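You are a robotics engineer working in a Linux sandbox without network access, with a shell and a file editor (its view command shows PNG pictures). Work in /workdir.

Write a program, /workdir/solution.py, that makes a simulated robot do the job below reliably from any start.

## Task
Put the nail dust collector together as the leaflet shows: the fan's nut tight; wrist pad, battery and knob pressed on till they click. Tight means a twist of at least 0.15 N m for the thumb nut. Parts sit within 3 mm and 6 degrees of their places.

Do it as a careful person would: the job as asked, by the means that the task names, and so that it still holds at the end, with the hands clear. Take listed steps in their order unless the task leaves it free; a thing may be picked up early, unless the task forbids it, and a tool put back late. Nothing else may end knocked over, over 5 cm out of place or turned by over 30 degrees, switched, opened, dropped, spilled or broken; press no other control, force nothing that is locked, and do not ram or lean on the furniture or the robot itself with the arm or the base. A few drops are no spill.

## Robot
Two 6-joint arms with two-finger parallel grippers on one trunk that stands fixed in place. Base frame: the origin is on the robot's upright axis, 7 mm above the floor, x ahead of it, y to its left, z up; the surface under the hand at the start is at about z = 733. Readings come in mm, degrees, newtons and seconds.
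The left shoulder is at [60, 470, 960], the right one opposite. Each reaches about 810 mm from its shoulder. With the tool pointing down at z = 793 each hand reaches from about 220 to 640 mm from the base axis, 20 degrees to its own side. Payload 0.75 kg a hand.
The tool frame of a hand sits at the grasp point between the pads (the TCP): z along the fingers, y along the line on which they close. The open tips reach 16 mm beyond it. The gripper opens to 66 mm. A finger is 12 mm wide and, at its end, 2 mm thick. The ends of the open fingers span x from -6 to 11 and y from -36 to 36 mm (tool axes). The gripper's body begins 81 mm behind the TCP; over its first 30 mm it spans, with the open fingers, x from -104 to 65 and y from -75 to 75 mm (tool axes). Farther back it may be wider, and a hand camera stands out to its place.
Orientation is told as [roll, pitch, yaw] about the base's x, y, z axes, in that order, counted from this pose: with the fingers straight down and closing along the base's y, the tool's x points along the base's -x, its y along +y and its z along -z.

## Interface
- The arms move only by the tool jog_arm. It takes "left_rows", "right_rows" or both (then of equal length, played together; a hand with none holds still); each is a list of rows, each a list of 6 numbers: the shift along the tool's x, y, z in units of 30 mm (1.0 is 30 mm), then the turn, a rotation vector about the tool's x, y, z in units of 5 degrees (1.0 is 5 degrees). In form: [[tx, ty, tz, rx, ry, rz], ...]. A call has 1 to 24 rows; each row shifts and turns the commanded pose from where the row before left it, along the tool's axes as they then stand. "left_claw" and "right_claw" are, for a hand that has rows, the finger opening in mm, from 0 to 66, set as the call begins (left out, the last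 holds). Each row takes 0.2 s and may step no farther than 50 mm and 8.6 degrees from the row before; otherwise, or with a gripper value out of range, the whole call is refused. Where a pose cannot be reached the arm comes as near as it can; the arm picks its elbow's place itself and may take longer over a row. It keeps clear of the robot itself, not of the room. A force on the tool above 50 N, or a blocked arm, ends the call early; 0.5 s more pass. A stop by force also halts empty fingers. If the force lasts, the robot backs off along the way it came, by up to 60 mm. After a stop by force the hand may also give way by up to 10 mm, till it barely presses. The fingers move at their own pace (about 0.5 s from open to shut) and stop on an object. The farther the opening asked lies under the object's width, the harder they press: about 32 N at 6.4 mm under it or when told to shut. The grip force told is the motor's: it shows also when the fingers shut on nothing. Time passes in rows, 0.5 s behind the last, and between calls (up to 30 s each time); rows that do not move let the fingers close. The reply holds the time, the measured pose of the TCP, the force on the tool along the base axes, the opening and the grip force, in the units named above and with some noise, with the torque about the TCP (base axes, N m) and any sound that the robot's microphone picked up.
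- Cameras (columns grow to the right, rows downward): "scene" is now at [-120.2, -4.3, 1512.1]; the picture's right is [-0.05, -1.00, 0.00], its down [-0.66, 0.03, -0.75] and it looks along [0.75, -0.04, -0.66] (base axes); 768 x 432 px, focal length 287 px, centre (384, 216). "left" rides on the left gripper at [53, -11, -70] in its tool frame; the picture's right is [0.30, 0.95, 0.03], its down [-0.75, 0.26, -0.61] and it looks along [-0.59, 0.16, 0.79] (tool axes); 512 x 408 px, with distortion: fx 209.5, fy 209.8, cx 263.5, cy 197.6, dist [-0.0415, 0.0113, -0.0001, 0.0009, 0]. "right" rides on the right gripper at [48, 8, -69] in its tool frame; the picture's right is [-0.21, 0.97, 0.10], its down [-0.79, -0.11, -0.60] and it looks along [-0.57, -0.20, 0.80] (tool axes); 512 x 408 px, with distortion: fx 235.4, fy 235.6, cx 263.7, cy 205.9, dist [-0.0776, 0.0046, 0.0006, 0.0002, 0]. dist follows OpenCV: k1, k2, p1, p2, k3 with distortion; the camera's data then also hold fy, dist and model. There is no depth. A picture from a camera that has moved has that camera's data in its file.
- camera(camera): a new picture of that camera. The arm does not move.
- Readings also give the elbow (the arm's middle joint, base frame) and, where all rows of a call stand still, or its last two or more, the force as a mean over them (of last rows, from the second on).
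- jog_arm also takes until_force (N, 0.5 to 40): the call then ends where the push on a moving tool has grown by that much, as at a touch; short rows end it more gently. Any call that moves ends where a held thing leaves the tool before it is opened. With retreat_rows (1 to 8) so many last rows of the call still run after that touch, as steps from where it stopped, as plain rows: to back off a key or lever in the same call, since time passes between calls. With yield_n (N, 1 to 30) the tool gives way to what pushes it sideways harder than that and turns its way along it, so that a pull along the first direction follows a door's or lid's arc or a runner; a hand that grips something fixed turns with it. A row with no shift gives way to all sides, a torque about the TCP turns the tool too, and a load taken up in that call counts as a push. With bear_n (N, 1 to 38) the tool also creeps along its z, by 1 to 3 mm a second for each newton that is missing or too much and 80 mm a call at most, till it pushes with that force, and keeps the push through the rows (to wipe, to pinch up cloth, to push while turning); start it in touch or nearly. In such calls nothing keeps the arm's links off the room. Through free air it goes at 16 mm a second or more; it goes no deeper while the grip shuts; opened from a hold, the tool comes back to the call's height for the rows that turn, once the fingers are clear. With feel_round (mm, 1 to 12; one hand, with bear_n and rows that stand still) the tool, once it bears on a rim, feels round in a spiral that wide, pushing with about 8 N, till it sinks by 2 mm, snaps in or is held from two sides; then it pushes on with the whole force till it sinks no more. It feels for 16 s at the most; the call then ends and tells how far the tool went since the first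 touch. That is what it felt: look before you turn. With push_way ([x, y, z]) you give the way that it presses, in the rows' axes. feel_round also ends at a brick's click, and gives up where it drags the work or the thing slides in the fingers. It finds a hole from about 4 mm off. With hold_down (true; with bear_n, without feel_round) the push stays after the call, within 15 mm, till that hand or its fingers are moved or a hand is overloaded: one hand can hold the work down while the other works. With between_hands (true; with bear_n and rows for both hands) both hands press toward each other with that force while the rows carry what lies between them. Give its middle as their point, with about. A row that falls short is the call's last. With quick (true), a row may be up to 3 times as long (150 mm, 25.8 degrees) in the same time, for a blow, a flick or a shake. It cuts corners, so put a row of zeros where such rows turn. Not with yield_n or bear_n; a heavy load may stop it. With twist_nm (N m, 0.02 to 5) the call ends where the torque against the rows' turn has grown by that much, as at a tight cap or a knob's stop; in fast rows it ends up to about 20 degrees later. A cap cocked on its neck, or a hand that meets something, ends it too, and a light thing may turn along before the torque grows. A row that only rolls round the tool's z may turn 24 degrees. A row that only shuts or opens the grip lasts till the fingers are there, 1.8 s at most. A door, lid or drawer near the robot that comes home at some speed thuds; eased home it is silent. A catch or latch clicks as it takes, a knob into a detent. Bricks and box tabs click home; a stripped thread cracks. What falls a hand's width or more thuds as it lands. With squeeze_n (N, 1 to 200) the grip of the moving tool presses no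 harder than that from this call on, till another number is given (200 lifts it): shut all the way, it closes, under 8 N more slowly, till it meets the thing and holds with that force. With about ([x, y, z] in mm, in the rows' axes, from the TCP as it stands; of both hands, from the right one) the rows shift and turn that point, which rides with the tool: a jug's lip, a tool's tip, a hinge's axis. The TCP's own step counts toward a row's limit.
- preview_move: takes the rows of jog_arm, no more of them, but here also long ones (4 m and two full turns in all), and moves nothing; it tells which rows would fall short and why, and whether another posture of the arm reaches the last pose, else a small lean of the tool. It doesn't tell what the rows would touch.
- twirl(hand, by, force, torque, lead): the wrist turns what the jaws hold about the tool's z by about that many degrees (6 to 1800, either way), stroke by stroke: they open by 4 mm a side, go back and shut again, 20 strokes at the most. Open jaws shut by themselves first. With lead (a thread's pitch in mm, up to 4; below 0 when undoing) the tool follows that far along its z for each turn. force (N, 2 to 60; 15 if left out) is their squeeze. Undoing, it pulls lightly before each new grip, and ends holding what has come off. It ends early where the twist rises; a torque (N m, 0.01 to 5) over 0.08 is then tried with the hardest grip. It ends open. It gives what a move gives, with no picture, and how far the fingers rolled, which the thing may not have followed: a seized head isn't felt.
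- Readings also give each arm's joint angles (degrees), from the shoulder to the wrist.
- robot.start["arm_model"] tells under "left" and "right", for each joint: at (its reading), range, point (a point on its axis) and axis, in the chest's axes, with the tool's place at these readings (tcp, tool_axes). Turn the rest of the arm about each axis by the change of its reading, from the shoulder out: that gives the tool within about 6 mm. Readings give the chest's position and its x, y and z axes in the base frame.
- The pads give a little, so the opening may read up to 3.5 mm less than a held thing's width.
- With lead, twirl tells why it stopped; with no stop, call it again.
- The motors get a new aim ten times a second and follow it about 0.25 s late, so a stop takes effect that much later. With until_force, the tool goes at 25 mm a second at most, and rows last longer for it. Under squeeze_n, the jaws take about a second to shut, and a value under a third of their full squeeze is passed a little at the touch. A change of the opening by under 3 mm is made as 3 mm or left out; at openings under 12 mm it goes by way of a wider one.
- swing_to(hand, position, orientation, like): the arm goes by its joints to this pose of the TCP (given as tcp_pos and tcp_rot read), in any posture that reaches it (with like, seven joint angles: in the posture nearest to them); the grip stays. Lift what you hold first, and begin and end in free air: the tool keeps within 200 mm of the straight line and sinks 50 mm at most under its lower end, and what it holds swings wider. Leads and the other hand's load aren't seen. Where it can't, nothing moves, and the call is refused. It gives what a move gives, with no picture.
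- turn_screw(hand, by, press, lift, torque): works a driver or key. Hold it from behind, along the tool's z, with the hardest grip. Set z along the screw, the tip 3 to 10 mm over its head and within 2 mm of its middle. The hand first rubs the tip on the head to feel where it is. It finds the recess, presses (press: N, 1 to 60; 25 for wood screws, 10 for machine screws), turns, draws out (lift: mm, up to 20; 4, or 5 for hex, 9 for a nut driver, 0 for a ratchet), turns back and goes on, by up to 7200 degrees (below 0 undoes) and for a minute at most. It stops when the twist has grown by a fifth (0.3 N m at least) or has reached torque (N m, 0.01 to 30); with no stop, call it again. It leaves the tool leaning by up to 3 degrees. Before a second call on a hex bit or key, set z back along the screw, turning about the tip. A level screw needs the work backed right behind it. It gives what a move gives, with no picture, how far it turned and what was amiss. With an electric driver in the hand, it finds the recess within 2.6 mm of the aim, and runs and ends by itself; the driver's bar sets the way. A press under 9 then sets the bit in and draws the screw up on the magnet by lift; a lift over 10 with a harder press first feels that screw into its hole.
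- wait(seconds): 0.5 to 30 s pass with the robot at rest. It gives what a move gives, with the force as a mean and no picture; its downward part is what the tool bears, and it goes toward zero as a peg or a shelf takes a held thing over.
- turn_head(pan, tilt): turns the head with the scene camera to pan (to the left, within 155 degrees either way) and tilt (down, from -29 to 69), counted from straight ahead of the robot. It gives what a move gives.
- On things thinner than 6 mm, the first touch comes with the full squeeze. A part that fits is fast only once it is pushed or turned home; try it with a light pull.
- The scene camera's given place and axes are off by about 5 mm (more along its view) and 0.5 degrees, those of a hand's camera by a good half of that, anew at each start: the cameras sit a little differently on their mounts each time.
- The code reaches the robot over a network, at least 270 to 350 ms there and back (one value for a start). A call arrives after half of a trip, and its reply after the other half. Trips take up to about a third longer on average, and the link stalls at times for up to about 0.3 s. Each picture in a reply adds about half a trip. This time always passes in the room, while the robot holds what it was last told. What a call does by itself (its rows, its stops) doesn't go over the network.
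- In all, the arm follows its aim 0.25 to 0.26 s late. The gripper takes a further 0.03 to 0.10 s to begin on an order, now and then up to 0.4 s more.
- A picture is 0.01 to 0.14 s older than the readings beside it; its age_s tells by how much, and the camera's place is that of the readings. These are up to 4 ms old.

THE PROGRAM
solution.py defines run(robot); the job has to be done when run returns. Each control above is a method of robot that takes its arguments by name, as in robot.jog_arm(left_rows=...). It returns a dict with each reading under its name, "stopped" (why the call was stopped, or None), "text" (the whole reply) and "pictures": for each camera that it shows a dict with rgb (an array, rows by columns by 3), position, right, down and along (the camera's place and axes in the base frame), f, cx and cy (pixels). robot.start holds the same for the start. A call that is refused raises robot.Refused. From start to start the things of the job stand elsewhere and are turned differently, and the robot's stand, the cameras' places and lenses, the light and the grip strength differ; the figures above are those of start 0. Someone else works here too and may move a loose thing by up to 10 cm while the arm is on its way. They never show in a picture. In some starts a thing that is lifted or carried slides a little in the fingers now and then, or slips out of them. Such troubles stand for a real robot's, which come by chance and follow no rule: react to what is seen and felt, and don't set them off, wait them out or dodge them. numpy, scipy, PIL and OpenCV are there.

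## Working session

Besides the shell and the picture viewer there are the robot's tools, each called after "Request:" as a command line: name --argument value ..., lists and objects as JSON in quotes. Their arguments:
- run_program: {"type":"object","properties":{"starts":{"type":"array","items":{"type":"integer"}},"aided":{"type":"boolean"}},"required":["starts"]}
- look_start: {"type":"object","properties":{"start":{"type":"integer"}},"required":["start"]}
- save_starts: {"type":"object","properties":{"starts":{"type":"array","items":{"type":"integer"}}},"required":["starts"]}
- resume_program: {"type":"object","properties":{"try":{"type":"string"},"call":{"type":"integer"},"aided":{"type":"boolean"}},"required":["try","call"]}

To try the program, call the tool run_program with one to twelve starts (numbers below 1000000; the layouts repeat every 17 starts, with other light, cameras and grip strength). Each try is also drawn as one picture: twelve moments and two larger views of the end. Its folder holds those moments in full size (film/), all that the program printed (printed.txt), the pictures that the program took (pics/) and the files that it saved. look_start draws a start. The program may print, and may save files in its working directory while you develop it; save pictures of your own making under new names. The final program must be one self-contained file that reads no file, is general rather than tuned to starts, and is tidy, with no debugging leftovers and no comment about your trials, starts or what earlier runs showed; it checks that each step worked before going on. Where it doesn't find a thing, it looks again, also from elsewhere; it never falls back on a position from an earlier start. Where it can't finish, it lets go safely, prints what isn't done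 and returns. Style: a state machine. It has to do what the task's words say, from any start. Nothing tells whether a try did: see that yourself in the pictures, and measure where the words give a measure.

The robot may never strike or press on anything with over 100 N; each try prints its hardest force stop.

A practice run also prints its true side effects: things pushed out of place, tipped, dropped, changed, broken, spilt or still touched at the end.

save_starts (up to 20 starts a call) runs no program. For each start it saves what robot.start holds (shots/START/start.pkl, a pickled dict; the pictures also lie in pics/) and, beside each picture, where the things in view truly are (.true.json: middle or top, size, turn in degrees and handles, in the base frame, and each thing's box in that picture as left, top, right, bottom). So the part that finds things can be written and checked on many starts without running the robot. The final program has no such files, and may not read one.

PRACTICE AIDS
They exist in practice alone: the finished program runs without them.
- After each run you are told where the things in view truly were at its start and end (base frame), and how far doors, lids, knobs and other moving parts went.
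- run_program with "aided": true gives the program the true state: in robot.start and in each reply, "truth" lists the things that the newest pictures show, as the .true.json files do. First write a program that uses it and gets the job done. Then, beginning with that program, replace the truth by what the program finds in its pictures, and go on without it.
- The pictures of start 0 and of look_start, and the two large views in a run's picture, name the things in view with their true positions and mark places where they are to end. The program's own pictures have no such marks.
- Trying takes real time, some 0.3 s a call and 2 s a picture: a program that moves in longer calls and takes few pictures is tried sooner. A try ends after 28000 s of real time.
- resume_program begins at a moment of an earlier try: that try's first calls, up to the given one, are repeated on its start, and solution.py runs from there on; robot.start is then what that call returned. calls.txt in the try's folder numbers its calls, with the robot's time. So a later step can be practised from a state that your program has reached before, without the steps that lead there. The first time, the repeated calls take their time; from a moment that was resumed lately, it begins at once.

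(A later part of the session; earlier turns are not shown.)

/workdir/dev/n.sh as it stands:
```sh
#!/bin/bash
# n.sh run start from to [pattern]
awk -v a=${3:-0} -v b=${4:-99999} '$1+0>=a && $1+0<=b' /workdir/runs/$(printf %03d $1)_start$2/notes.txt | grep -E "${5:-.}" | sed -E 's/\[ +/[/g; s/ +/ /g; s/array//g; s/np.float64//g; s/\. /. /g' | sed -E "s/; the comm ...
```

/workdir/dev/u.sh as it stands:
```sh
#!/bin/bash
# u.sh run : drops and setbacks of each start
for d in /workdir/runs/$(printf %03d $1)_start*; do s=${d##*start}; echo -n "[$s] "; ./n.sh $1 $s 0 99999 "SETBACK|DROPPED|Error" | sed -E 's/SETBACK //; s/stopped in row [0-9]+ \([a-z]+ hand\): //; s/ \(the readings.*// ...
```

```bash
cd /workdir/dev; grep -nE "== (insert|check) duct" ../runs/047_start123/notes.txt | head; grep -E "^[0-9]+ check" ../runs/047_start123/notes.txt | cut -c1-150;  grep -E "^[0-9]+ check" ../runs/047_start120/notes.txt | cut -c1-150
```

```text
289:262 == insert duct left
305:278 == check duct left
604:529 == check duct left
696:647 == check duct left
115 check 0.70 144 [ 0.  -0.6  0.2 -0.1  0.4  5.9] ('TRUE', array([-38.8,  11.1,  31.3]), -149.0, 0)
159 check 0.77 76 [-0.6 -0.8  7.1  0.   0.  -0. ] ('TRUE', array([-38.5,  12.1,  54.5]), 154.0, 0)
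240 check 0.83 76 [-0.2  0.2  0.5 -0.   0.  -0. ] ('TRUE', array([-38.1,  11.1,  47.5]), 133.0, 0)
280 check 0.90 350 [-0.2  0.7 -0.7  0.1  0.4 -0.1] ('TRUE', array([-37.8,  -0.1,  55.5]), 0.0, 0)
329 check 0.77 280 [-0.7  0.6 -0.6  0.2  0.1 -0. ] ('TRUE', array([-38.8,  13.3,  67.7]), -180.0, 0)
372 check 0.77 206 [-0.2  0.1 -0.9  0.2 -0.2 -0. ] ('TRUE', array([-37.9,  12.1,  82.8]), -180.0, 0)
411 check 0.92 329 [-0.8  1.  -3.  -0.   0.1  0.1] ('TRUE', array([-38.9,  12.3,  97.9]), 0.0, 0)
531 check 0.90 177 [-0.4  0.9  0.5  2.1  0.6 -0.8] ('TRUE', array([-38.8,   0. ,  55.5]), 0.0, 0)
649 check 0.91 177 [-0.2  1.   0.7  2.2  0.6 -0.7] ('TRUE', array([-38.8,   0. ,  55.5]), 0.0, 0)
123 check 0.74 159 [ 0.5 -0.1 -0.4 -0.2  0.1 -0.1] ('TRUE', array([-38.2,  12.4,  32.2]), 132.0, 0)
164 check 0.81 70 [ 0.4 -0.2  5.9  0.  -0.  -0. ] ('TRUE', array([-38.8,  11.6,  55.3]), 156.0, 0)
253 check 0.91 74 [ 0.   0.1 -0.1 -0.  -0.  -0. ] ('TRUE', array([-38.8,  11.3,  48.2]), -162.0, 0)
293 check 0.91 329 [ 0.  -0.6 -1.8 -0.1 -0.   0.3] ('TRUE', array([-38.3,  -0.8,  56.3]), 0.0, 0)
369 check 0.70 280 [-1.3 -0.5  3.2 -0.6  3.6 -0.2] ('TRUE', array([-37.8,  11. ,  71.3]), -180.0, 5)
371 check 0.81 244 [-0.6 -0.4  3.8 -0.7  4.4  0.1] ('TRUE', array([-37.8,  11. ,  71.3]), -180.0, 5)
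389 check 0.84 244 [ 0.3  0.   1.6  0.3 -2.5 -0.1] ('TRUE', array([-39.1,  10.4,  69.3]), -180.0, 3)
437 check 0.87 278 [ 0.4  0.3 10.   0.1  0.5 -0.2] ('TRUE', array([-38.4,  12.3,  93.4]), -180.0, 1)
439 check 0.90 278 [ 0.4 -0.   9.7  0.   0.  -0.2] ('TRUE', array([-38.4,  12.3,  93.4]), -180.0, 1)
458 check 0.77 232 [ 0.5 -0.9  7.3 -0.  -0.  -0.1] ('TRUE', array([-38.4,  12.3,  91.4]), -180.0, 1)
460 check 0.68 268 [-0.5  1.4  8.7  0.  -0.   0.5] ('TRUE', array([-38.4,  12.3,  91.4]), -180.0, 1)
480 check 0.77 237 [ 0.4 -1.1  1.   0.  -2.5  0.1] ('TRUE', array([-38.8,  11.3,  85.4]), -180.0, 3)
519 check 0.94 332 [-3.6 -0.2  0.6 -0.   0.   0.6] ('TRUE', array([-36.2,  12.4, 100.5]), 1.0, 3)
521 check 0.95 332 [ 3.6  0.2  1.4  0.  -0.   0.5] ('TRUE', array([-36.2,  12.4, 100.5]), 1.0, 3)
559 check 0.85 332 [ 1.1  0.3  2.1  0.  -0.   1.3] ('TRUE', array([-37.1,  12.8, 100.5]), 2.0, 3)
601 check 0.90 66 [-0.3 -0.7  1.   0.  -0.  -0.5] ('TRUE', array([-38.8, -55.8,  99.5]), 0.0, 0)
670 check 0.81 96 [-0.9  0.1  3.   0.  -0.  -3.6] ('TRUE', array([64.9, 34.5, 52.3]), 179.0, 1)
672 check 0.89 74 [ 1.5  1.1 -0.5  0.   0.  -0.4] ('TRUE', array([64.9, 34.5, 52.3]), 179.0, 1)
714 check 1.00 62 [-0.4 -0.4 -0.8 -0.   0.  -0. ] ('TRUE', array([ 65. , -34.9,  49.2]), -144.0, 0)
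719 check 0.90 332 [-0.3 -2.7 -1.3 -0.   0.   2.1] ('TRUE', array([-38. ,  13.2, 100.5]), 2.0, 2)
```

```bash
cd /workdir/dev && wc -l ../src/*.py && ./u.sh 47 | tail -60
```

```text
   130 ../src/a_geometry.py
   106 ../src/b_outline.py
   243 ../src/c_parts.py
   256 ../src/d_vision.py
   174 ../src/e_calibration.py
   196 ../src/f_arm.py
   232 ../src/g_bench.py
   325 ../src/h_planner.py
   794 ../src/i_job.py
  2456 total
[119]  | 244 it is not where it was | 411 it does not go in
[120]  | 316 the held thing left the tool x2 | 521 it is not on its seat
[121]  | 239 the collector is not where it was x4
[122]  | 66 it is not where it was | 136 it cannot be seated as it is held
[123]  | 77 it is not where it was | 482 it cannot be seated as it is held | 512 something is in the way | 524 it is not where it was x4 | 642 not found x2 | 782 it is not where it was | 803 it is not in the fingers | 834 the collector is not where it was
[124]  | 222 the collector is not where it was | 239 it does not go in | 247 the collector is not where it was x2
[125] 
[126] 
[127] 
[128]  | 536 it is not where it was
[129]  | 422 it does not go in
[130] 
```

```bash
cd /workdir/src && cat i_job.py
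```

```text
# ---------------------------------------------------------------- the job

# Views of the base from which an arm is calibrated: distance, roll, least tilt, cant and finger opening.
CALIBRATION_VIEWS = ((210, 0, 0, 0, 66), (140, -80, 0, 15, 66), (120, -160, 20, 0, 50), (130, -30, 40, -15, 40),
                     (140, 80, 0, -15, 50), (120, 160, 40, 10, 66), (90, 40, 0, 0, 66))
# How far a pose may be off, along and about x, y and z.
LYING, STANDING = (6, 6, 4, 4, 4, 8), (4, 4, 0.2, 0.05, 0.05, 2)
HELD, SLIPPED = (1, 1, 1, 0.25, 0.25, 0.5), (4, 2, 4, 4, 4, 5)
FASTENINGS = ('screw', 'click')
# By the way that a part is fastened: how hard it may be pushed while held, and down to what height over its seat.
PUSHES = {None: (21, 1.5), 'friction': (21, -1.5), 'screw': (0, 0), 'click': (31, -4)}


def levelled(pose):
    """The pose set flat on the table, unless it is clearly tilted."""
    return shift(*pose[:2, 3]) @ turn(z=bearing(pose[:, 0])) if arccos(pose[2, 2]) < 1.5 else pose


def print_evidence(pose, picture):
    """Above zero if the battery's print shows where this pose has it, below zero if it is missing, and zero if out of view."""
    side = np.sign(place(inverse(pose), picture.eye)[1])
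    patch = place(pose, lattice((-12, 11.4 * side, 42), (12, 11.4 * side, 60), 0.8)).reshape(31, -1, 3)
    if unit(picture.eye - patch.mean((0, 1))) @ pose[:3, 1] * side < 0.25 or not picture.shows(picture.pixels(patch)).all():
        return 0.0
    return np.abs(np.diff(log_colour(picture.colours(picture.pixels(patch)))[..., 0], axis=0)).mean() - 0.045


def bore_evidence(pose, picture):
    """The same for the bore in the knob's underside."""
    patch = picture.pixels(place(pose, [ring(32) * radius for radius in (0.7, 1.5, 2.3, 3, 7)]))
    if unit(pose[:3, 3] - picture.eye) @ pose[:3, 2] < 0.25 or not picture.shows(patch).all():
        return 0.0
    brightness = log_colour(picture.colours(patch)).mean(2)
    note('bore', float(np.percentile(brightness[-1], 4) - np.percentile(brightness[:-1], 15)))  #DEV
    return np.percentile(brightness[-1], 4) - np.percentile(brightness[:-1], 15) - 0.14


def oriented(name, pose, expected, picture):
    """Settles which end is the top, for the parts whose ends have the same outline."""
    if name not in SMALL_PARTS:
        return pose
    reverse = pose @ shift(z=SHAPES[name].cloud()[:, 2].max()) @ turn(y=180)
    if name == 'nut':
        return reverse if pose[2, 2] < -0.4 else pose
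    evidence = print_evidence if name == 'battery' else bore_evidence
    return max((pose, reverse), key=lambda option: (evidence(option, picture), option[:3, 2] @ expected[:3, 2]))


class Job:
    """Each state is a method that returns the next one. A Setback leads to recover."""

    def __init__(self, robot):
        self.robot = robot
        self.calibration = Calibration(robot.start)
        self.arms = [Arm(robot, side, self.calibration) for side in SHOULDERS]
        self.arms[1].other, self.arms[0].other = self.arms
        self.bench = Bench()
        self.planner = Planner(self.arms, self.bench)
        self.to_do = list(PARTS)[1:] + ['grille']  # the loose grille is checked again after all the pressing
        self.fastened = Counter()  # how often each part has been felt or heard to be fast
        self.arm, self.name = self.arms[0], 'base'  # the working arm, and the part that it deals with
        self.held = self.kept = None  # the grasps of the working hand and of the other one
        self.plan = self.stops = self.stop = self.lifted_at = None
        self.rounds, self.setbacks, self.tries = Counter(), Counter(), 0
        self.picks, self.misses = [], defaultdict(list)  # where the tool has grasped, and where in vain for each part
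        self.pictures, self.last_seen = [], {}
        self.scene_errors, self.scene_error = [], np.zeros(2)
        self.before = None  # the overview from before the part was last touched

    def run(self, state):
        while state:
            note('==', state.__name__, self.name, self.arm.side); snapshot(self, state)  #DEV
            try:
                state = state()
            except (Setback, self.robot.Refused) as setback:
                print(f'{self.name}: {setback}')
                note('SETBACK', setback)  #DEV
                self.setbacks[self.name] += 1
                state = self.recover if self.setbacks[self.name] < 20 else self.give_up

    # ---- moving about

    @property
    def part(self):
        return PARTS[self.name]

    def middle(self, name):
        return SHAPES[name].middle(self.bench.poses[name])

    def load(self):
        """Points round the hand and what it holds."""
        return np.vstack([hand_cloud(self.arm.opening), place(inverse(self.held.pose), self.part.shape.cloud())])

    def travel(self, joints, opening=None):
        arm = self.arm
        if not arm.aim_known:
            arm.swing(np.clip(arm.joints + (0, -3, 0, 0, 3, 0), *JOINT_RANGE))
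        if self.held:
            arm.glide(self.planner.path(arm, joints, self.load(), self.name), 22)
        else:
            arm.glide(self.planner.path(arm, joints, hand_cloud(max(arm.opening, opening or 0))), 32, opening)

    def use(self, arm):
        """Only one arm is out over the table at a time."""
        if arm is not self.arm:
            self.park()
            self.arm, self.pictures = arm, []

    def park(self):
        if np.abs(self.arm.joints - self.arm.home).max() > 3:
            self.travel(self.arm.home, 66)

    def release(self):
        self.last_seen[self.name] = self.arm.tool @ inverse(self.held.pose)
        opening, self.held = self.planner.opening(self.name, self.held, self.arm.tool, LEAVING), None
        self.arm.grip(opening)
        self.arm.slide(25 * UP - 25 * self.arm.tool[:3, 2], 12)

    def swap_hands(self):
        """Goes on with the other arm, while this one stays where it is."""
        self.bench.shapes['hand'], self.bench.poses['hand'] = hand_shape(self.arm.opening), self.arm.tool
        self.arm, self.held, self.kept, self.pictures = self.arms[self.arm is self.arms[0]], self.kept, self.held, []

    def step_back(self):
        """Leaves the part to the other hand, and goes on with that."""
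        self.arm.grip(self.arm.opening + 25)
        self.held = None
        self.arm.slide(-50 * self.arm.tool[:3, 2])
        self.park()
        self.swap_hands()
        del self.bench.poses['hand']

    # ---- looking

    def look_over_table(self):
        shot = self.robot.camera(camera='scene')['pictures']['scene']
        self.bench.overview = Picture(shot, shift(*-self.scene_error) @ self.calibration.to_work(shot_pose(shot)))

    def look(self, keeping=0):
        """Takes a picture with the working hand, and keeps so many of the earlier ones."""
        self.pictures = (self.pictures + [self.arm.look()])[-1 - keeping:]
        return self.pictures[-1]

    def face(self, point, distance, sideways, slant, keeping=0, showing=()):
        """Takes a picture of the point, and if possible of the named things; tells whether either hand had a place to take it from."""
        def total(option):
            cost, joints, arm = option
            counts = [arm.edges_in_view(joints, 66, SHAPES[name], self.bench.poses[name], self.screens(name)) for name in showing]
            return cost + 2 * (arm is not self.arm) + sum(200 / (count + 20) for count in counts)

        for farther in (0, 40, 90):
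            options = [(*view, arm) for arm in self.arms for view in self.planner.viewpoints(arm, point, distance + farther, sideways, slant)[:40]]
            if options:
                _, joints, arm = min(options, key=total)
                self.use(arm)
                self.travel(joints, 66)
                self.look(keeping)
                return True
        return False

    def search_views(self):
        """Groups of views in which the part may show, the likeliest first, and whether it may have tumbled there."""
        name, bench, shape = self.name, self.bench, self.part.shape
        known = [shape.middle(poses[name]) for poses in (bench.poses, self.last_seen) if name in poses]
        changes = bench.changes(self.before or bench.overview, [arm.tool for arm in self.arms])
        changes.sort(key=lambda point: length(point - known[-1]) if known else 0)
        likely = changes[:3] + known[::-1]
        likely = [point for i, point in enumerate(likely) if all(length(point - other) > 35 for other in likely[:i])]
        if not self.setbacks[name]:
            yield known[:1], 95, 35, 15, False
        yield likely, 105, 35, 5, True
        yield likely, 105, -35, 35, True
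        yield [shape.middle(pose) for pose in bench.candidates(name, bench.others(name, *BOARDS))[1:5]], 95, 35, 15, False
        yield lattice((320, -450, 10), (640, 450, 10), 180), 130, -35, 15, False

    def sightings(self, size):
        """Matches for the part, each with the arm that saw it and its picture; of each group of views, the best come first."""
        for points, distance, sideways, slant, tumbled in self.search_views():
            found = []
            for point in points:
                match = self.face(point, distance + size, sideways, slant) and self.recognise(self.name, point, LYING, tumbled)
                if match:
                    doubt = sum(length((match.pose - tool)[:3, 3]) < size + 20 for tool in self.misses[self.name])
                    found.append((match.share - 0.08 * doubt, match.pose, self.arm, self.pictures))
                    if found[-1][0] > 0.78:
                        break
            yield from (sighting for share, *sighting in sorted(found, key=lambda item: -item[0]) if share > 0.45)

    def screens(self, *names):
        """What may hide the named things: the rest of the collector and the other hand."""
        return self.bench.others(*names, *self.bench.poses.keys() - {'hand', *self.bench.fitted})

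    def sight(self, name):
        """The edges by which the thing is known, and what may hide them."""
        return self.bench.look_of(name), self.screens(*self.bench.fitted if name == 'base' else [name])

    def recognise(self, name, near, slack=LYING, tumbled=False):
        """The best match for the part within a hand's length of a point, if it is good enough."""
        def judged(match):
            return match._replace(share=match.share - 2 * picture.discord(shape, match.pose, screens))

        (shape, screens), picture, rests = self.sight(name), self.pictures[-1], PARTS[name].rests
        guesses = [poses[name] for poses in (self.bench.poses, self.last_seen) if name in poses]
        for rest in rests:
            found = search(picture, shape, lying(name, rest), near, 130, 12)
            found = [pose for _, pose in sorted(found, key=lambda item: picture.discord(shape, item[1], screens) - item[0])[:5]]
            guesses += found + [found[0] @ inverse(rest.pose) @ turn(z=yaw) @ rest.pose for yaw in range(90, int(rest.period), 90)]
        best = best_fit(shape, guesses, picture, slack, screens, 0.02)
        if tumbled and judged(best).share * best.count < 0.75 * len(shape.seen_from(best.pose, picture.eye)[0]):
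            top = self.bench.look_of('base').cloud()[:, 2].max() * (length((near - self.middle('base'))[:2]) < 200)
            heights = np.arange(10, top + np.ptp(shape.cloud(), 0).max() / 2 + 10, 22)
            guesses = [search_tumbled(picture, shape, rests, near, heights, screens).pose] + self.planner.seatings(name)
            best = max([best] + [best_fit(shape, [guess], picture, slack, screens, 0.02) for guess in guesses], key=lambda match: merit(judged(match)))
        best = judged(best)._replace(pose=oriented(name, best.pose, self.last_seen.get(name, best.pose), picture))
        whole = max(len(shape.seen_from(pose, picture.eye)[0]) for pose in (best.pose, shift(*best.pose[:3, 3]) @ rests[0].pose))
        note('recognise', name, best.share, best.count, whole, between(np.eye(4), best.pose), 'moved', length(best.pose[:2, 3] - near[:2]), tumbled); keep(picture.pose, {name: best.pose})  #DEV
        plausible = name == 'base' or self.bench.bears(name, best.pose)
        return best if plausible and best.share > 0.52 and best.count > min(0.45 * whole, 60 if name == 'base' else 110) else None

    def reconsider(self, name):
        """Takes the pose that the newest picture shows by itself, if that fits all the pictures clearly better."""
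        def agreement(pose):
            matches = [fit(shape, pose, [picture], LYING, screens=screens) for picture in self.pictures]
            return np.mean([match.share * (match.count > 25) for match in matches])

        shape, screens = self.sight(name)
        known = agreement(self.bench.poses[name])
        other = known < 0.8 and self.recognise(name, self.middle(name))
        note('reconsider', known, other and agreement(other.pose))  #DEV
        if other and agreement(other.pose) > known + 0.05:
            self.bench.move(name, other.pose)

    def track(self, name, slack, may_hide=True):
        """Refines a known pose; tells whether the newest picture still shows the thing near it."""
        (shape, screens), pose, picture = self.sight(name), self.bench.poses[name], self.pictures[-1]
        match = fit(shape, pose, [picture], slack, (6, 4, 3, 2, 2), screens)
        first = match.share  #DEV
        if match.count < 25:
            note('track', name, 'hidden', match.count)  #DEV
            return may_hide and (len(self.pictures) > 1 or match.share > 0.7)
        if match.count > min(75, len(shape.seen_from(pose, picture.eye)[0]) / 2):
            match = best_fit(shape, [pose, match.pose], picture, slack, screens)
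            if match.share < 0.75:
                guesses = [shift(*offset) @ pose @ turn(z=yaw) for offset in np.vstack([ring(4) * 6, ring(8) * 13]) for yaw in (-4, 4)]
                other = best_fit(shape, guesses, picture, slack, screens)
                match = other if other.share > max(0.52, match.share + 0.08) else match
            if match.share > 0.5 and length(between(pose, match.pose)[:3]) > 4:
                self.pictures = [picture]
            pose = match.pose
        joint = fit(shape, pose, self.pictures, slack if tilt_of(pose) > 0.7 else level(slack), (5, 3, 2, 2), screens)
        note('track', name, first, match.share, match.count, 'all', joint.share, joint.count, between(self.bench.poses[name], joint.pose)); keep(picture.pose, {name: joint.pose})  #DEV
        enough = min(0.5, 0.33 + 1.7 / math.sqrt(match.count + 1)) if name == 'base' else 0.5
        found = match.share > enough or len(self.pictures) > 1 and match.share > 0.38 and joint.share > 0.48
        if found:
            self.bench.move(name, oriented(name, joint.pose, self.bench.poses[name], picture))
        return found

    def track_neighbours(self):
        """Refines the poses of the boards and the loose things round the part."""
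        for name in (self.bench.poses.keys() & {*BOARDS, *PARTS}) - {self.name, *self.bench.fitted}:
< truncated lines 263-497 >
...ay, float(arccos(-start[2, 2])), true(mover))  #DEV
        self.use(arm)
        self.travel(arm.solve(shift(z=45) @ start), 0)
        arm.descend(start, place(start, (PAD_MIDDLE, 0, TIP)), (2.5, 2, 3, 10), 6, 0)
        arm.slide(way + 14 * unit(way), 4)
        self.bench.move(mover, shift(*way) @ self.bench.poses[mover])
        self.last_seen[mover] = self.bench.poses[mover]
        arm.slide(45 * UP - 10 * unit(way))
        note('shoved', arm.force, true(mover))  #DEV
        return self.choose

    def pick(self):
        name, (_, arm, grasp, skew) = self.name, self.plan
        self.use(arm)

        def goal(back=0, up=0):
            tool = self.bench.poses[name] @ skewed(grasp, skew, self.bench.poses[name][2, :3])
            return tool @ shift(z=-back - up) if self.kept else shift(z=up) @ tool @ shift(z=-back)

        self.picks.append(self.bench.poses[name] @ grasp.pose)
        self.misses[name].append(goal())
        self.travel(arm.solve(goal(25, 25)), 66 if self.kept else self.planner.opening(name, grasp, goal(), TAKING + abs(skew[1]) / 3))
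        arm.glide([arm.solve(goal(15, 10))])
        for attempt in range(3):
            self.look(2)
            if not self.track(name, LYING) or length(between(self.misses[name][-1], goal()) * (1, 1, 1, 2.5, 2.5, 1)) > 45:
                self.last_seen[name] = self.bench.poses[name]
                raise Setback('it is not where it was')
            note('miss', between(goal(), arm.tool))  #DEV
            if (np.abs(between(goal(), arm.tool)[:3]) < (2.2, 3, 1.8)).all():
                break
            if attempt == 0:
                arm.glide([arm.solve(goal(0, 8))])
            arm.settle(goal(), place(goal(), (0, 0, TIP - 3)), (2, 2, 3, 3) if self.kept else (1.2, 1.5, 2, 2.5))
        miss = between(self.bench.poses[name] @ grasp.pose @ PINCH, arm.tool @ PINCH)
        arm.grip(0)
        if arm.opening > grasp.width * self.calibration.scale + 2.5 + length(skew) / 3:
            raise Setback('the fingers have caught something else')
        self.held = grasp._replace(pose=grasp.pose @ PINCH @ nudge(miss * (1, 0, 1, 0, 1, 0)) @ inverse(PINCH))
        self.check_grip()
        self.misses[name].clear()
        self.fastened[name] = 0
        for content in [other for other in self.bench.fitted[::-1] if PARTS[other].host == name != 'base']:
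            self.bench.fitted.remove(content)
            self.to_do.insert(1, content)
        return self.take_over if self.kept else self.drag if name == 'base' else self.lift

    def drag(self):
        """Slides the base over the table by its shaft."""
        start, stop = self.bench.poses['base'], self.best_stop(self.stops)
        if not stop:
            raise Setback('there is nowhere to slide it')
        self.arm.slide(place(stop.pose, (*FAN, 1.5)) - place(start, (*FAN, 0)), 6)
        self.bench.move('base', stop.pose)
        note('dragged', between(np.eye(4), start), between(np.eye(4), stop.pose), self.arm.force, true('base'))  #DEV
        self.arm.relax()
        self.release()
        return self.choose

    def lift(self):
        """Lifts the part, edging away from a close neighbour."""
        arm, ways = self.arm, np.vstack([np.zeros(3), ring(8) * 15]) + 50 * UP
        gaps = self.bench.clearance(np.array([shift(*way * 0.3) @ arm.tool for way in ways]), self.load(), self.name, *BOARDS)
        arm.slide(ways[gaps.argmax() if 0 < gaps[0] < min(12, gaps.max() - 2) else 0])
        self.lifted_at, self.tries = arm.joints, 0
        self.look()
        self.measure_hold()
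        note(true(self.name))  #DEV
        return self.carry

    def carry(self):
        """Chooses where to take the held part; after several tries, it goes back to the table."""
        self.tries += 1
        relays = [stop for stop in self.stops if stop.kind != 'seat']
        if len(relays) < len(self.stops):
            self.stops = self.planner.seat_stops(self.name) + relays  # the collector may have moved meanwhile
        self.stop = self.best_stop(self.stops) if self.tries < 5 else None
        if not self.stop and self.tries < 8:
            self.stops += self.planner.relay_stops(self.name)
            self.stop = self.best_stop([stop for stop in self.stops if stop.kind == 'table' or self.tries < 5]
                                       + self.planner.makeshift_stops(self.name))
        if not self.stop:
            return self.let_go
        return {'seat': self.align, 'table': self.set_down, 'air': self.hand_over}[self.stop.kind]

    def hand_over(self):
        """Holds the part out for the other hand."""
        self.travel(self.arm.solve(self.stop.pose @ self.held.pose))
        self.look()
        self.measure_hold()
        note('meeting', between(np.eye(4), self.stop.pose), self.arm.tool[:3, 2], (self.stop.pose @ self.stop.taker.grasp.pose)[:3, 1:3].T.ravel())  #DEV
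        self.plan = self.stop.taker
        self.swap_hands()
        return self.pick

    def take_over(self):
        self.swap_hands()
        self.step_back()
        self.lifted_at = self.arm.joints
        self.look()
        self.measure_hold()
        return self.carry

    def set_down(self):
        arm, pose = self.arm, self.stop.pose
        note('set down', between(np.eye(4), pose))  #DEV
        self.travel(arm.solve(shift(z=45) @ pose @ self.held.pose))
        self.look()
        self.measure_hold()
        goal = pose @ self.held.pose
        arm.descend(goal, goal[:3, 3], (4, 2, 1.5, 4), 6, 2 if place(goal, (0, 0, TIP))[2] - pose[2, 3] > 8 else -2)
        arm.relax()
        self.bench.move(self.name, pose)
        note(true(self.name))  #DEV
        self.release()
        return self.choose

    def let_go(self):
        """Lowers the part as far as there is room where it was taken, and leaves it."""
        self.travel(self.lifted_at)
        self.arm.slide(-max(2, self.bench.depth(self.arm.tool, self.load(), self.name)) * UP, 5)
        self.release()
        return self.choose

    def align(self):
        """Carries the part to where the camera sees most of the collector, and measures both."""
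        arm, goal, (shape, screens) = self.arm, self.seat_tool(), self.sight('base')

        def worth(tool):
            load, way = (self.part.shape, tool @ inverse(self.held.pose)), between(goal, tool)
            count = arm.edges_in_view(arm.solve(tool), arm.opening, shape, self.bench.poses['base'], screens + [load])
            near_edge = max(min(goal[0, 3], 320) - tool[0, 3], 0)
            return min(count, 300) / (300 + length(way[:3]) + 10 * length(way[3:]) + 4 * near_edge)

        offsets = np.vstack([np.zeros(3), ring(8) * 50, ring(8) * 100, ring(8) * 170]) + self.part.entry * UP
        tools = np.array([shift(*offset + height * UP) @ goal @ turn(*goal[2, :3] * yaw)
                          for offset, height, yaw in itertools.product(offsets, (40, 75, 140), (0, -35, 35))])
        tools = tools[(leeway(arm.solve(tools)) > 0) & (self.bench.clearance(tools, self.load(), self.name) > 18)]
        if not len(tools):
            raise Setback('no place to look from')
        self.travel(arm.solve(sorted(tools, key=worth, reverse=True)[min(2 * self.tries - 2, len(tools) - 1)]))
        note('  view', (arm.tool - goal)[:3, 3], length(between(goal, arm.tool)[3:]))  #DEV
        self.look()
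        self.measure_hold()
        self.track_collector(self.part.host)
        return self.insert

    def insert(self):
        """Takes the part into its guide and down to its seat."""
        arm, part = self.arm, self.part
        self.travel(arm.solve(shift(z=part.entry + 35) @ self.seat_tool()))
        arm.glide([arm.solve(shift(z=part.entry + 24) @ self.seat_tool())], 5)
        self.look(1)
        self.measure_hold()
        self.track_collector(part.host)
        arm.clicked = False
        if part.foot:
            self.lean_in()
        else:
            self.feel_in()
        note('  entered', self.off_seat(), arm.force, true_rel(self.name))  #DEV
        self.sink(max(part.entry - 8, 0))
        note('  sunk', self.off_seat(), true_rel(self.name))  #DEV
        if self.on_rim():
            raise Setback('it does not go in')
        if part.entry > 15:
            self.sink(0)
        most, spare = PUSHES[part.hold]
        arm.push(PINCH[:3, 3], most, self.off_seat()[2] - spare)
        if part.hold == 'click' and arm.clicked:
            self.fastened[self.name] += 1
        note('  in', self.off_seat(), true_rel(self.name))  #DEV
        self.release()
        return self.check

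    def check(self):
        """Sees how the part sits, from a second side if the first view gives cause for doubt."""
        name, part, bench = self.name, self.part, self.bench
        bench.fitted += [name] * (name not in bench.fitted)
        bench.checked, high = [other for other in bench.checked if name not in (other, PARTS[other].host)], None
        distance, first = 110 + 25 * (self.setbacks[name] % 3), 50 * (-1) ** self.setbacks[name]
        for sideways in (first, -first):
            point = place(bench.poses['base'], (20, 0, 70)) if name == 'duct' else self.middle(name)
            if not self.face(point, distance, sideways, 35 if part.hold in FASTENINGS else 20, showing=(name, part.host)):
                continue
            self.track_collector(part.host)
            match = best_fit(part.shape, self.planner.seatings(name), self.pictures[0], (1.5, 1.5, 5, 3, 3, 5), self.screens(name))
            bench.poses[name] = match.pose
            off = self.off_seat()
            note('check', match.share, match.count, off, true_rel(name)); keep(self.pictures[0].pose, {name: match.pose})  #DEV
            if match.share - self.pictures[0].discord(part.shape, match.pose, self.screens(name)) < 0.4 or not self.in_guide():
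                continue
            if part.hold in FASTENINGS and not self.fastened[name]:
                return self.fasten
            if not part.hold or off[2] < min(1.2 + 1.3 * self.fastened[name], 4.5 if part.hold in FASTENINGS else 2.8):
                bench.poses[name] = match.pose @ inverse(nudge(off)) @ nudge(off * (1, 1, 0, 0, 0, 1))
                bench.checked, self.before = list(bench.fitted), None
                self.to_do.remove(name)
                return self.calibrate_overview
            high = match.pose
        if high is not None:
            bench.poses[name] = high
            return self.fasten
        bench.fitted.remove(name)
        raise Setback('it is not on its seat')

    def fasten(self):
        if self.part.hold != 'screw':
            return self.press
        return self.tighten if self.planner.nut_turners(self.bench.poses['base']) else self.shove

    def tighten(self):
        """Winds the nut down stroke by stroke, and twists it tight while pressing the collector onto the table."""
        self.use(self.planner.nut_turners(self.bench.poses['base'])[0])
        arm, bench = self.arm, self.bench
        stands = shift(*FAN, 44.3 + TIP) @ np.array([turn(z=yaw) @ turn(y=180) @ shift(-1.7) for yaw in range(0, 360, 5)])
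        stand = stands[np.abs(arm.solve(bench.poses['base'] @ stands)[:, 5] + 160).argmin()]
        self.travel(arm.solve(shift(z=45) @ bench.poses['base'] @ stand), 50)
        stops, tight = 0, False
        for stroke in range(16):
            self.look()
            self.track_collector('base')
            match = best_fit(SHAPES['nut'], [bench.poses['base'] @ shift(*FAN, z) for z in (42, 45, 48)], self.pictures[0], (1, 1, 4, .1, .1, .1))
            bench.poses['nut'] = match.pose
            note('nut at', match.share, self.off_seat()[:3]); keep(self.pictures[0].pose, {'nut': match.pose})  #DEV
            if match.share < 0.2:
                raise Setback('it is not on the shaft')
            stand = stands[np.abs(arm.solve(bench.poses['base'] @ stands)[:, 5] + 160).argmin()]
            goal = bench.poses['base'] @ stand
            arm.settle(goal, place(goal, (0, 0, TIP)), (0.9, 1.4, 2, 10))
            arm.grip(0)
            if not 20 < arm.opening / self.calibration.scale < 28:
                raise Setback('the fingers are not on it')
            if stops < (1 if self.off_seat()[2] < 2 else 3):
                stops = 0 if arm.roll(165, 15, twist_nm=0.1) else stops + 1
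            else:
                arm.strain(7, (0, 0, TIP))
                note('strained', arm.force, between(goal, arm.tool)[:3])  #DEV
                stops, tight = 0, not arm.roll(arm.aim[5] + 46, 2, twist_nm=0.26)
                arm.relax()
            note(between(goal, arm.tool)[:3], true_rel('nut'), true('base') and true('base')['yaw'])  #DEV
            arm.grip(50)
            if tight:
                self.fastened['nut'] += 1
                arm.slide(50 * UP)
                return self.choose
            arm.roll(-160)
        raise Setback('it does not get tight')

    def press(self):
        """Pushes on the part with the shut fingertips, harder and harder, till it clicks or is down."""
        pose, clicks = self.bench.poses[self.name], self.part.hold == 'click'
        top = place(pose, (0 if clicks else np.clip(400 * pose[2, 0], -20, 20), 0, self.part.shape.cloud()[:, 2].max()))
        arm, goal = self.planner.presser(self.name, top)
        self.use(arm)
        self.travel(arm.solve(shift(z=30) @ goal), 0)
        arm.clicked = False
        arm.descend(goal, top, (1, 2, 3, 10), 5, 0)
        arm.push(place(inverse(goal), top), 36 if clicks or self.fastened[self.name] else 21)
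        if clicks and not (arm.clicked or self.fastened[self.name] or self.off_seat()[2] < 1.5):
            raise Setback('it does not click')
        self.fastened[self.name] += 1
        arm.slide(40 * UP)
        return self.choose

    def recover(self):
        """Gets the hand clear, and goes on with what it holds or else afresh."""
        self.arm.relax()
        if self.kept:
            self.step_back()
        arm = self.arm
        if self.held and (self.name == 'base' or not self.gripping()):
            pose, self.held = arm.tool @ inverse(self.held.pose), None
            self.last_seen[self.name] = shift(z=-self.bench.depth(pose, self.part.shape.cloud(), self.name)) @ pose
        if not self.held and arm.opening > 2:
            arm.grip(arm.opening + 15)
        if arm.tool[2, 3] < 200:
            arm.slide(50 * UP, 5)
        if not self.held:
            return self.choose
        if self.tries < 8:
            self.travel(self.lifted_at)
            self.look_over_table()
            self.bench.follow_collector()
        return self.carry

    def give_up(self):
        for arm in self.arms:
            arm.jog([[0.0] * 6] * 5, **{arm.side + '_claw': float(min(arm.opening + 15, 66))})
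        return self.report

    def report(self):
        print('Not done: ' + ', '.join(dict.fromkeys(self.to_do)) if self.to_do else 'The collector is assembled.')


def run(robot):
    job = Job(robot)
    job.run(job.survey)
```

```bash
cd /workdir/src && sed -n 260,500p i_job.py
```

```text
    def track_neighbours(self):
        """Refines the poses of the boards and the loose things round the part."""
        for name in (self.bench.poses.keys() & {*BOARDS, *PARTS}) - {self.name, *self.bench.fitted}:
            match = fit(SHAPES[name], self.bench.poses[name], self.pictures, level(LYING), (12, 9, 6, 4, 3, 2, 2))
            note('  near', name, match.share, match.count, between(self.bench.poses[name], match.pose)) if match.count > 40 else None  #DEV
            if match.share > 0.6 and match.count > 40:
                self.bench.move(name, match.pose)

    def track_collector(self, host):
        """Refines the collector's pose, at last by the host alone, and seeks it if it has moved."""
        bench = self.bench
        if not self.track('base', STANDING):
            match = self.recognise('base', bench.poses['base'][:3, 3], level(LYING))
            if not match or match.share < 0.38 + 2.3 / math.sqrt(match.count):
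                raise Setback('the collector is not where it was')
            self.pictures = self.pictures[-1:]
            bench.move('base', levelled(match.pose))
        match = fit(SHAPES[host], bench.poses[host], self.pictures, (1, 1, 0.2, 0.05, 0.05, 0.5), (3, 2, 2), self.screens(host))
        note('  host', host, match.share, match.count, between(bench.poses[host], match.pose))  #DEV
        if match.share > 0.5:
            bench.move(host, match.pose)
        bench.move('base', levelled(bench.poses['base']))

    def gripping(self):
        return bool(self.held) and max(1.2, self.held.width - 6) < self.arm.opening < 1.15 * self.held.width + 3

    def check_grip(self):
        if not self.gripping():
            raise Setback('it is not in the fingers')

    def measure_hold(self):
        """Finds how the part sits in the fingers: as it did, unless it fits clearly better another way.

        It is then masked in the picture."""
        self.check_grip()
        pose, pinch, screens = self.arm.tool @ inverse(self.held.pose), self.arm.tool @ PINCH, self.screens(self.name)
        best = unmoved = fit(self.part.shape, pose, self.pictures[-1:], HELD, (6, 4, 3, 2, 2), screens, pinch)
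        to_beat = best.share + 0.03 + 5 / max(best.count, 20)
        how = 'kept'; first = best.share  #DEV
        for lean, swing in sorted(itertools.product((0, -6, 6, -12, 12), (0, -6, 6, -15, 15, -28, 28)), key=length):
            guesses = [shift(*np.cross(UP, pinch[:3, 1]) * slide) @ pinch @ turn(lean, swing) @ inverse(pinch) @ pose for slide in (0, -4, 4)]
            match = max((fit(self.part.shape, guess, self.pictures[-1:], SLIPPED, (20, 14, 11, 8, 6, 4, 3, 2, 2), screens, pinch)
                         for guess in guesses), key=merit)
            score = match.share - np.abs(between(pinch, match.pose @ inverse(pose) @ pinch)[3:5]) @ (0.008, 0.003)
            if score > to_beat:
                best, to_beat = match, score
                how = lean, swing  #DEV
            if best.share > 0.68:
                break
        best = unaliased(self.part.shape, best, self.pictures[-1], SLIPPED, screens, 0.1 if best is unmoved else 0.04, pinch)
        note('hold', how, first, best.share, best.count, between(self.held.pose, inverse(best.pose) @ self.arm.tool), 'w', self.arm.opening); keep(self.pictures[-1].pose, {self.name: best.pose})  #DEV
        self.held = self.held._replace(pose=inverse(best.pose) @ self.arm.tool)
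        self.bench.move(self.name, best.pose)
        for solid in self.part.shape.solids:
            self.pictures[-1].cover(place(best.pose, solid.cloud()))

    def best_stop(self, stops):
        return self.planner.best_stop(self.arm, self.name, stops, self.held)

    def seat_tool(self):
        """The tool's pose that puts the held part on its seat."""
        stop = self.best_stop(self.planner.seat_stops(self.name))
        if not stop:
            raise Setback('it cannot be seated as it is held')
        return stop.pose @ self.held.pose

    def off_seat(self):
        """The six-vector from the nearest seat to the part."""
        pose = self.arm.tool @ inverse(self.held.pose) if self.held else self.bench.poses[self.name]
        return min((between(seat, pose) for seat in self.planner.seats(self.name)), key=length)

    def in_guide(self):
        """Whether the part is on its seat, or lacks only its fastening."""
        off, part = self.off_seat(), self.part
        return length(off[:2]) < 3 and length(off[3:5]) < 8 and abs(off[5]) < 8 and -5 < off[2] < (part.entry if part.hold else 2.5)

    def lean_in(self):
        """Sets one corner of the part into its guide and slides that corner home, so that the rest can follow."""
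        arm, entry, foot = self.arm, self.part.entry, np.array([*self.part.foot, 0])
        seat, depth, options = self.seat_tool() @ inverse(self.held.pose), min(entry, 5), []
        for side in np.array([*itertools.product((-1, 1), (-1, 1), (0,))]):
            corner, home = side * np.abs(foot), seat[:3, :3] @ (side * np.sign(foot))
            slope = np.clip(np.degrees((depth / 3 + 1.1) / corner[:2]), -10, 10)
            pose = shift(*-2.5 * home) @ seat @ shift(*corner[:2], entry - depth) @ turn(-slope[1], slope[0]) @ shift(*-corner)
            options.append((pose, corner, home))
        pose, corner, home = max(options, key=lambda option: leeway(arm.solve(option[0] @ self.held.pose)))
        arm.descend(pose @ self.held.pose, place(pose, corner), (1, 2, 1, 0.5), depth + 6, 0)
        note('  leant', corner, between(pose, arm.tool @ inverse(self.held.pose)), arm.force)  #DEV
        point = place(arm.tool @ inverse(self.held.pose), corner)
        arm.creep((place(seat, corner) + 2 * home - point) * (1, 1, 0) - 1.5 * UP, point)

    def feel_in(self):
        """Lowers the part straight into its guide, and feels round for that if it meets the rim."""
        arm, entry = self.arm, self.part.entry
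        goal = shift(z=entry) @ self.seat_tool()
        arm.descend(goal, (goal @ inverse(self.held.pose))[:3, 3], (0.6, 2, 1, 1 if len(self.part.turns) < 3 else 10), 5, 4)
        note('  down', self.off_seat(), arm.force, true_rel(self.name))  #DEV
        if self.off_seat()[2] > entry - 2.5:
            arm.feel_round()
            if self.off_seat()[2] < entry - 2.5:
                dragged = (arm.tool - goal) @ inverse(self.held.pose)
                self.bench.move('base', shift(*dragged[:2, 3]) @ self.bench.poses['base'])

    def sink(self, height):
        """Lowers the part along its guide to that height over the seat, or as far as it goes without force."""
        for _ in range(8):
            before = self.off_seat()[2]
            self.arm.glide([self.arm.solve(shift(z=max(before - 7, height - 2)) @ self.seat_tool())], 3)
            note('  sink', self.off_seat(), self.arm.force, true_rel(self.name))  #DEV
            if not height + 1.5 < self.off_seat()[2] < before - 3:
                break
        self.look()
        self.measure_hold()

    def on_rim(self):
        """Whether some of the held part's underside has not got into its guide."""
        off = self.off_seat()
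        return off[2] + np.radians(np.abs(off[[4, 3]])) @ np.abs(self.part.foot or (0, 0)) > max(self.part.entry - 1.5, 3.5)

    # ---- states

    def survey(self):
        for arm in self.arms:
            arm.swing(arm.home)
        self.robot.turn_head(pan=0, tilt=48)
        self.look_over_table()
        self.bench.survey()
        return self.calibrate

    def calibrate(self):
        for arm in sorted(self.arms, key=lambda arm: length((SHOULDERS[arm.side] - self.middle('base'))[:2])):
            self.use(arm)
            for distance, roll, tilt, cant, opening in CALIBRATION_VIEWS:
                views = self.planner.viewpoints(arm, self.middle('base'), distance, 0, 0, (roll, roll - 20, roll + 20), tilt, cant)
                if not views:
                    continue
                self.travel(views[0][1], opening)
                shot = arm.shot()
                self.calibration.add_fingers(arm.side, shot, arm.opening)
                self.pictures = [self.calibration.picture(arm.side, arm.joints, shot, arm.opening)]
                match = self.recognise('base', self.middle('base'), (20, 20, 20, 4, 4, 8))
                if match and match.share > 0.55:
                    match = fit(SHAPES['base'], match.pose, self.pictures, (20, 20, 20, 4, 4, 8), (3, 2), pivot=match.pose)
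                    self.calibration.add_base(arm.side, arm.joints, self.pictures[0], match)
                    self.bench.move('base', self.calibration.bases[-1])
        note('calibrated', self.calibration.table, self.calibration.scale * 208, true('base'))  #DEV
        if min(self.calibration.views(side) for side in SHOULDERS) < 3:
            raise Setback('it was not seen often enough')
        self.bench.fitted.append('base')
        return self.calibrate_overview

    def calibrate_overview(self):
        """Finds by how much the scene camera sees the collector off the place where a hand has just found it."""
        self.park()
        self.look_over_table()
        known, match = self.bench.poses['base'], max(self.bench.collector_matches(), key=lambda match: match.share)
        error = self.scene_error + (match.pose - known)[:2, 3]
        note('scene', match.share, error, between(known, match.pose)[5])  #DEV
        if match.share > 0.55 and length(error) < 45 and abs(between(known, match.pose)[5]) < 4:
            self.scene_errors.append(error)
            self.scene_error = np.median(self.scene_errors, 0)
        return self.choose

    def choose(self):
        """Looks over the table and decides what to do next."""
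        self.park()
        self.rounds[len(self.to_do)] += 1
        if not self.to_do or self.rounds[len(self.to_do)] > 14:
            return self.report
        self.look_over_table()
        self.bench.survey()
        self.stops = None
        if not self.bench.fitted:
            return self.calibrate
        if self.bench.fitted == ['base'] and self.setbacks['base'] < 4 and self.planner.base_too_far():
            return self.make_room
        if self.rounds[len(self.to_do)] % 5 == 0 and 'duct' in self.bench.checked:
            self.to_do.insert(0, 'duct')  # it only stands on the base, and may have been shifted
        self.name = self.to_do[0]
        return self.check if self.name in self.bench.fitted else self.find

    def make_room(self):
        """Chooses where the base has to go for the nut to be in reach, and what has to give way to it first."""
        self.name, self.stops = 'base', self.planner.base_stops()
        if not self.stops:
            raise Setback('there is no free place within reach')
        goal = self.stops[0].pose
        note('base goal', between(np.eye(4), goal), self.stops[0].cost, self.planner.in_the_way(goal))  #DEV
        if self.planner.in_the_way(goal):
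            self.name = self.planner.in_the_way(goal)[0]
            self.stops = [stop for stop in self.planner.free_stops(self.name) if length((stop.pose - goal)[:3, 3]) > 190]
        else:
            self.stops = [stop for stop in self.stops if not self.planner.in_the_way(stop.pose)]
        return self.find

    def find(self):
        """Seeks the part with a hand camera, and measures it from two sides."""
        name, size = self.name, length(np.ptp(self.part.shape.cloud(), 0)[:2]) / 2
        for pose, arm, pictures in self.sightings(size):
            self.bench.move(name, pose)
            self.pictures = pictures if arm is self.arm else []
            if not self.face(self.middle(name), 55 + size, -45, 25, keeping=1):
                continue
            self.reconsider(name)
            if self.track(name, LYING, False):
                self.bench.surface(name)
                self.last_seen[name], self.before = self.bench.poses[name], self.bench.overview
                self.track_neighbours()
                return self.prepare if name == 'base' or not self.in_guide() else self.check
        raise Setback('not found')

    def prepare(self):
        """Chooses the arm and the grasp, and whether the part has to change grasps on the way."""
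        name, planner, straight = self.name, self.planner, self.stops is None
        if straight and self.setbacks[name] % 2 == 0 and not planner.seat_access(name):
            return self.shove
        self.stops = planner.seat_stops(name) if straight else self.stops
        self.plan = planner.best_pick(name, self.stops, self.picks)
        if straight and self.plan.cost > RELAY_COST + 2:
            self.stops += planner.relay_stops(name)
            note('relay', self.plan.cost, Counter(stop.kind for stop in self.stops))  #DEV
            self.plan = planner.best_pick(name, self.stops, self.picks)
        if not np.isfinite(self.plan.cost):
            self.stops += planner.makeshift_stops(name) if straight else []
            self.plan = planner.best_pick(name, self.stops, self.picks, spare=1.5)
        if not np.isfinite(self.plan.cost):
            return self.shove
        note('plan', self.plan.cost, self.plan.arm.side, 'tilt', float(arccos(-(self.bench.poses[name] @ self.plan.grasp.pose)[2, 2])), 'skew', self.plan.skew, 'at', self.plan.grasp.pose[:3, 3])  #DEV
        return self.pick

    def shove(self):
        """Pushes the part into the open, or the collector to where the hands get at the part and its seat."""
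        if self.name == 'base' or not self.face(self.middle('base'), 170, 50, 20, showing=['base']):
            raise Setback('no hand reaches it')
        self.track_collector('base')
        self.track_neighbours()
        mover, arm, start, way = self.planner.shover(self.name)
        note('shove', mover, arm.side, way, float(arccos(-start[2, 2])), true(mover))  #DEV
        self.use(arm)
        self.travel(arm.solve(shift(z=45) @ start), 0)
        arm.descend(start, place(start, (PAD_MIDDLE, 0, TIP)), (2.5, 2, 3, 10), 6, 0)
```

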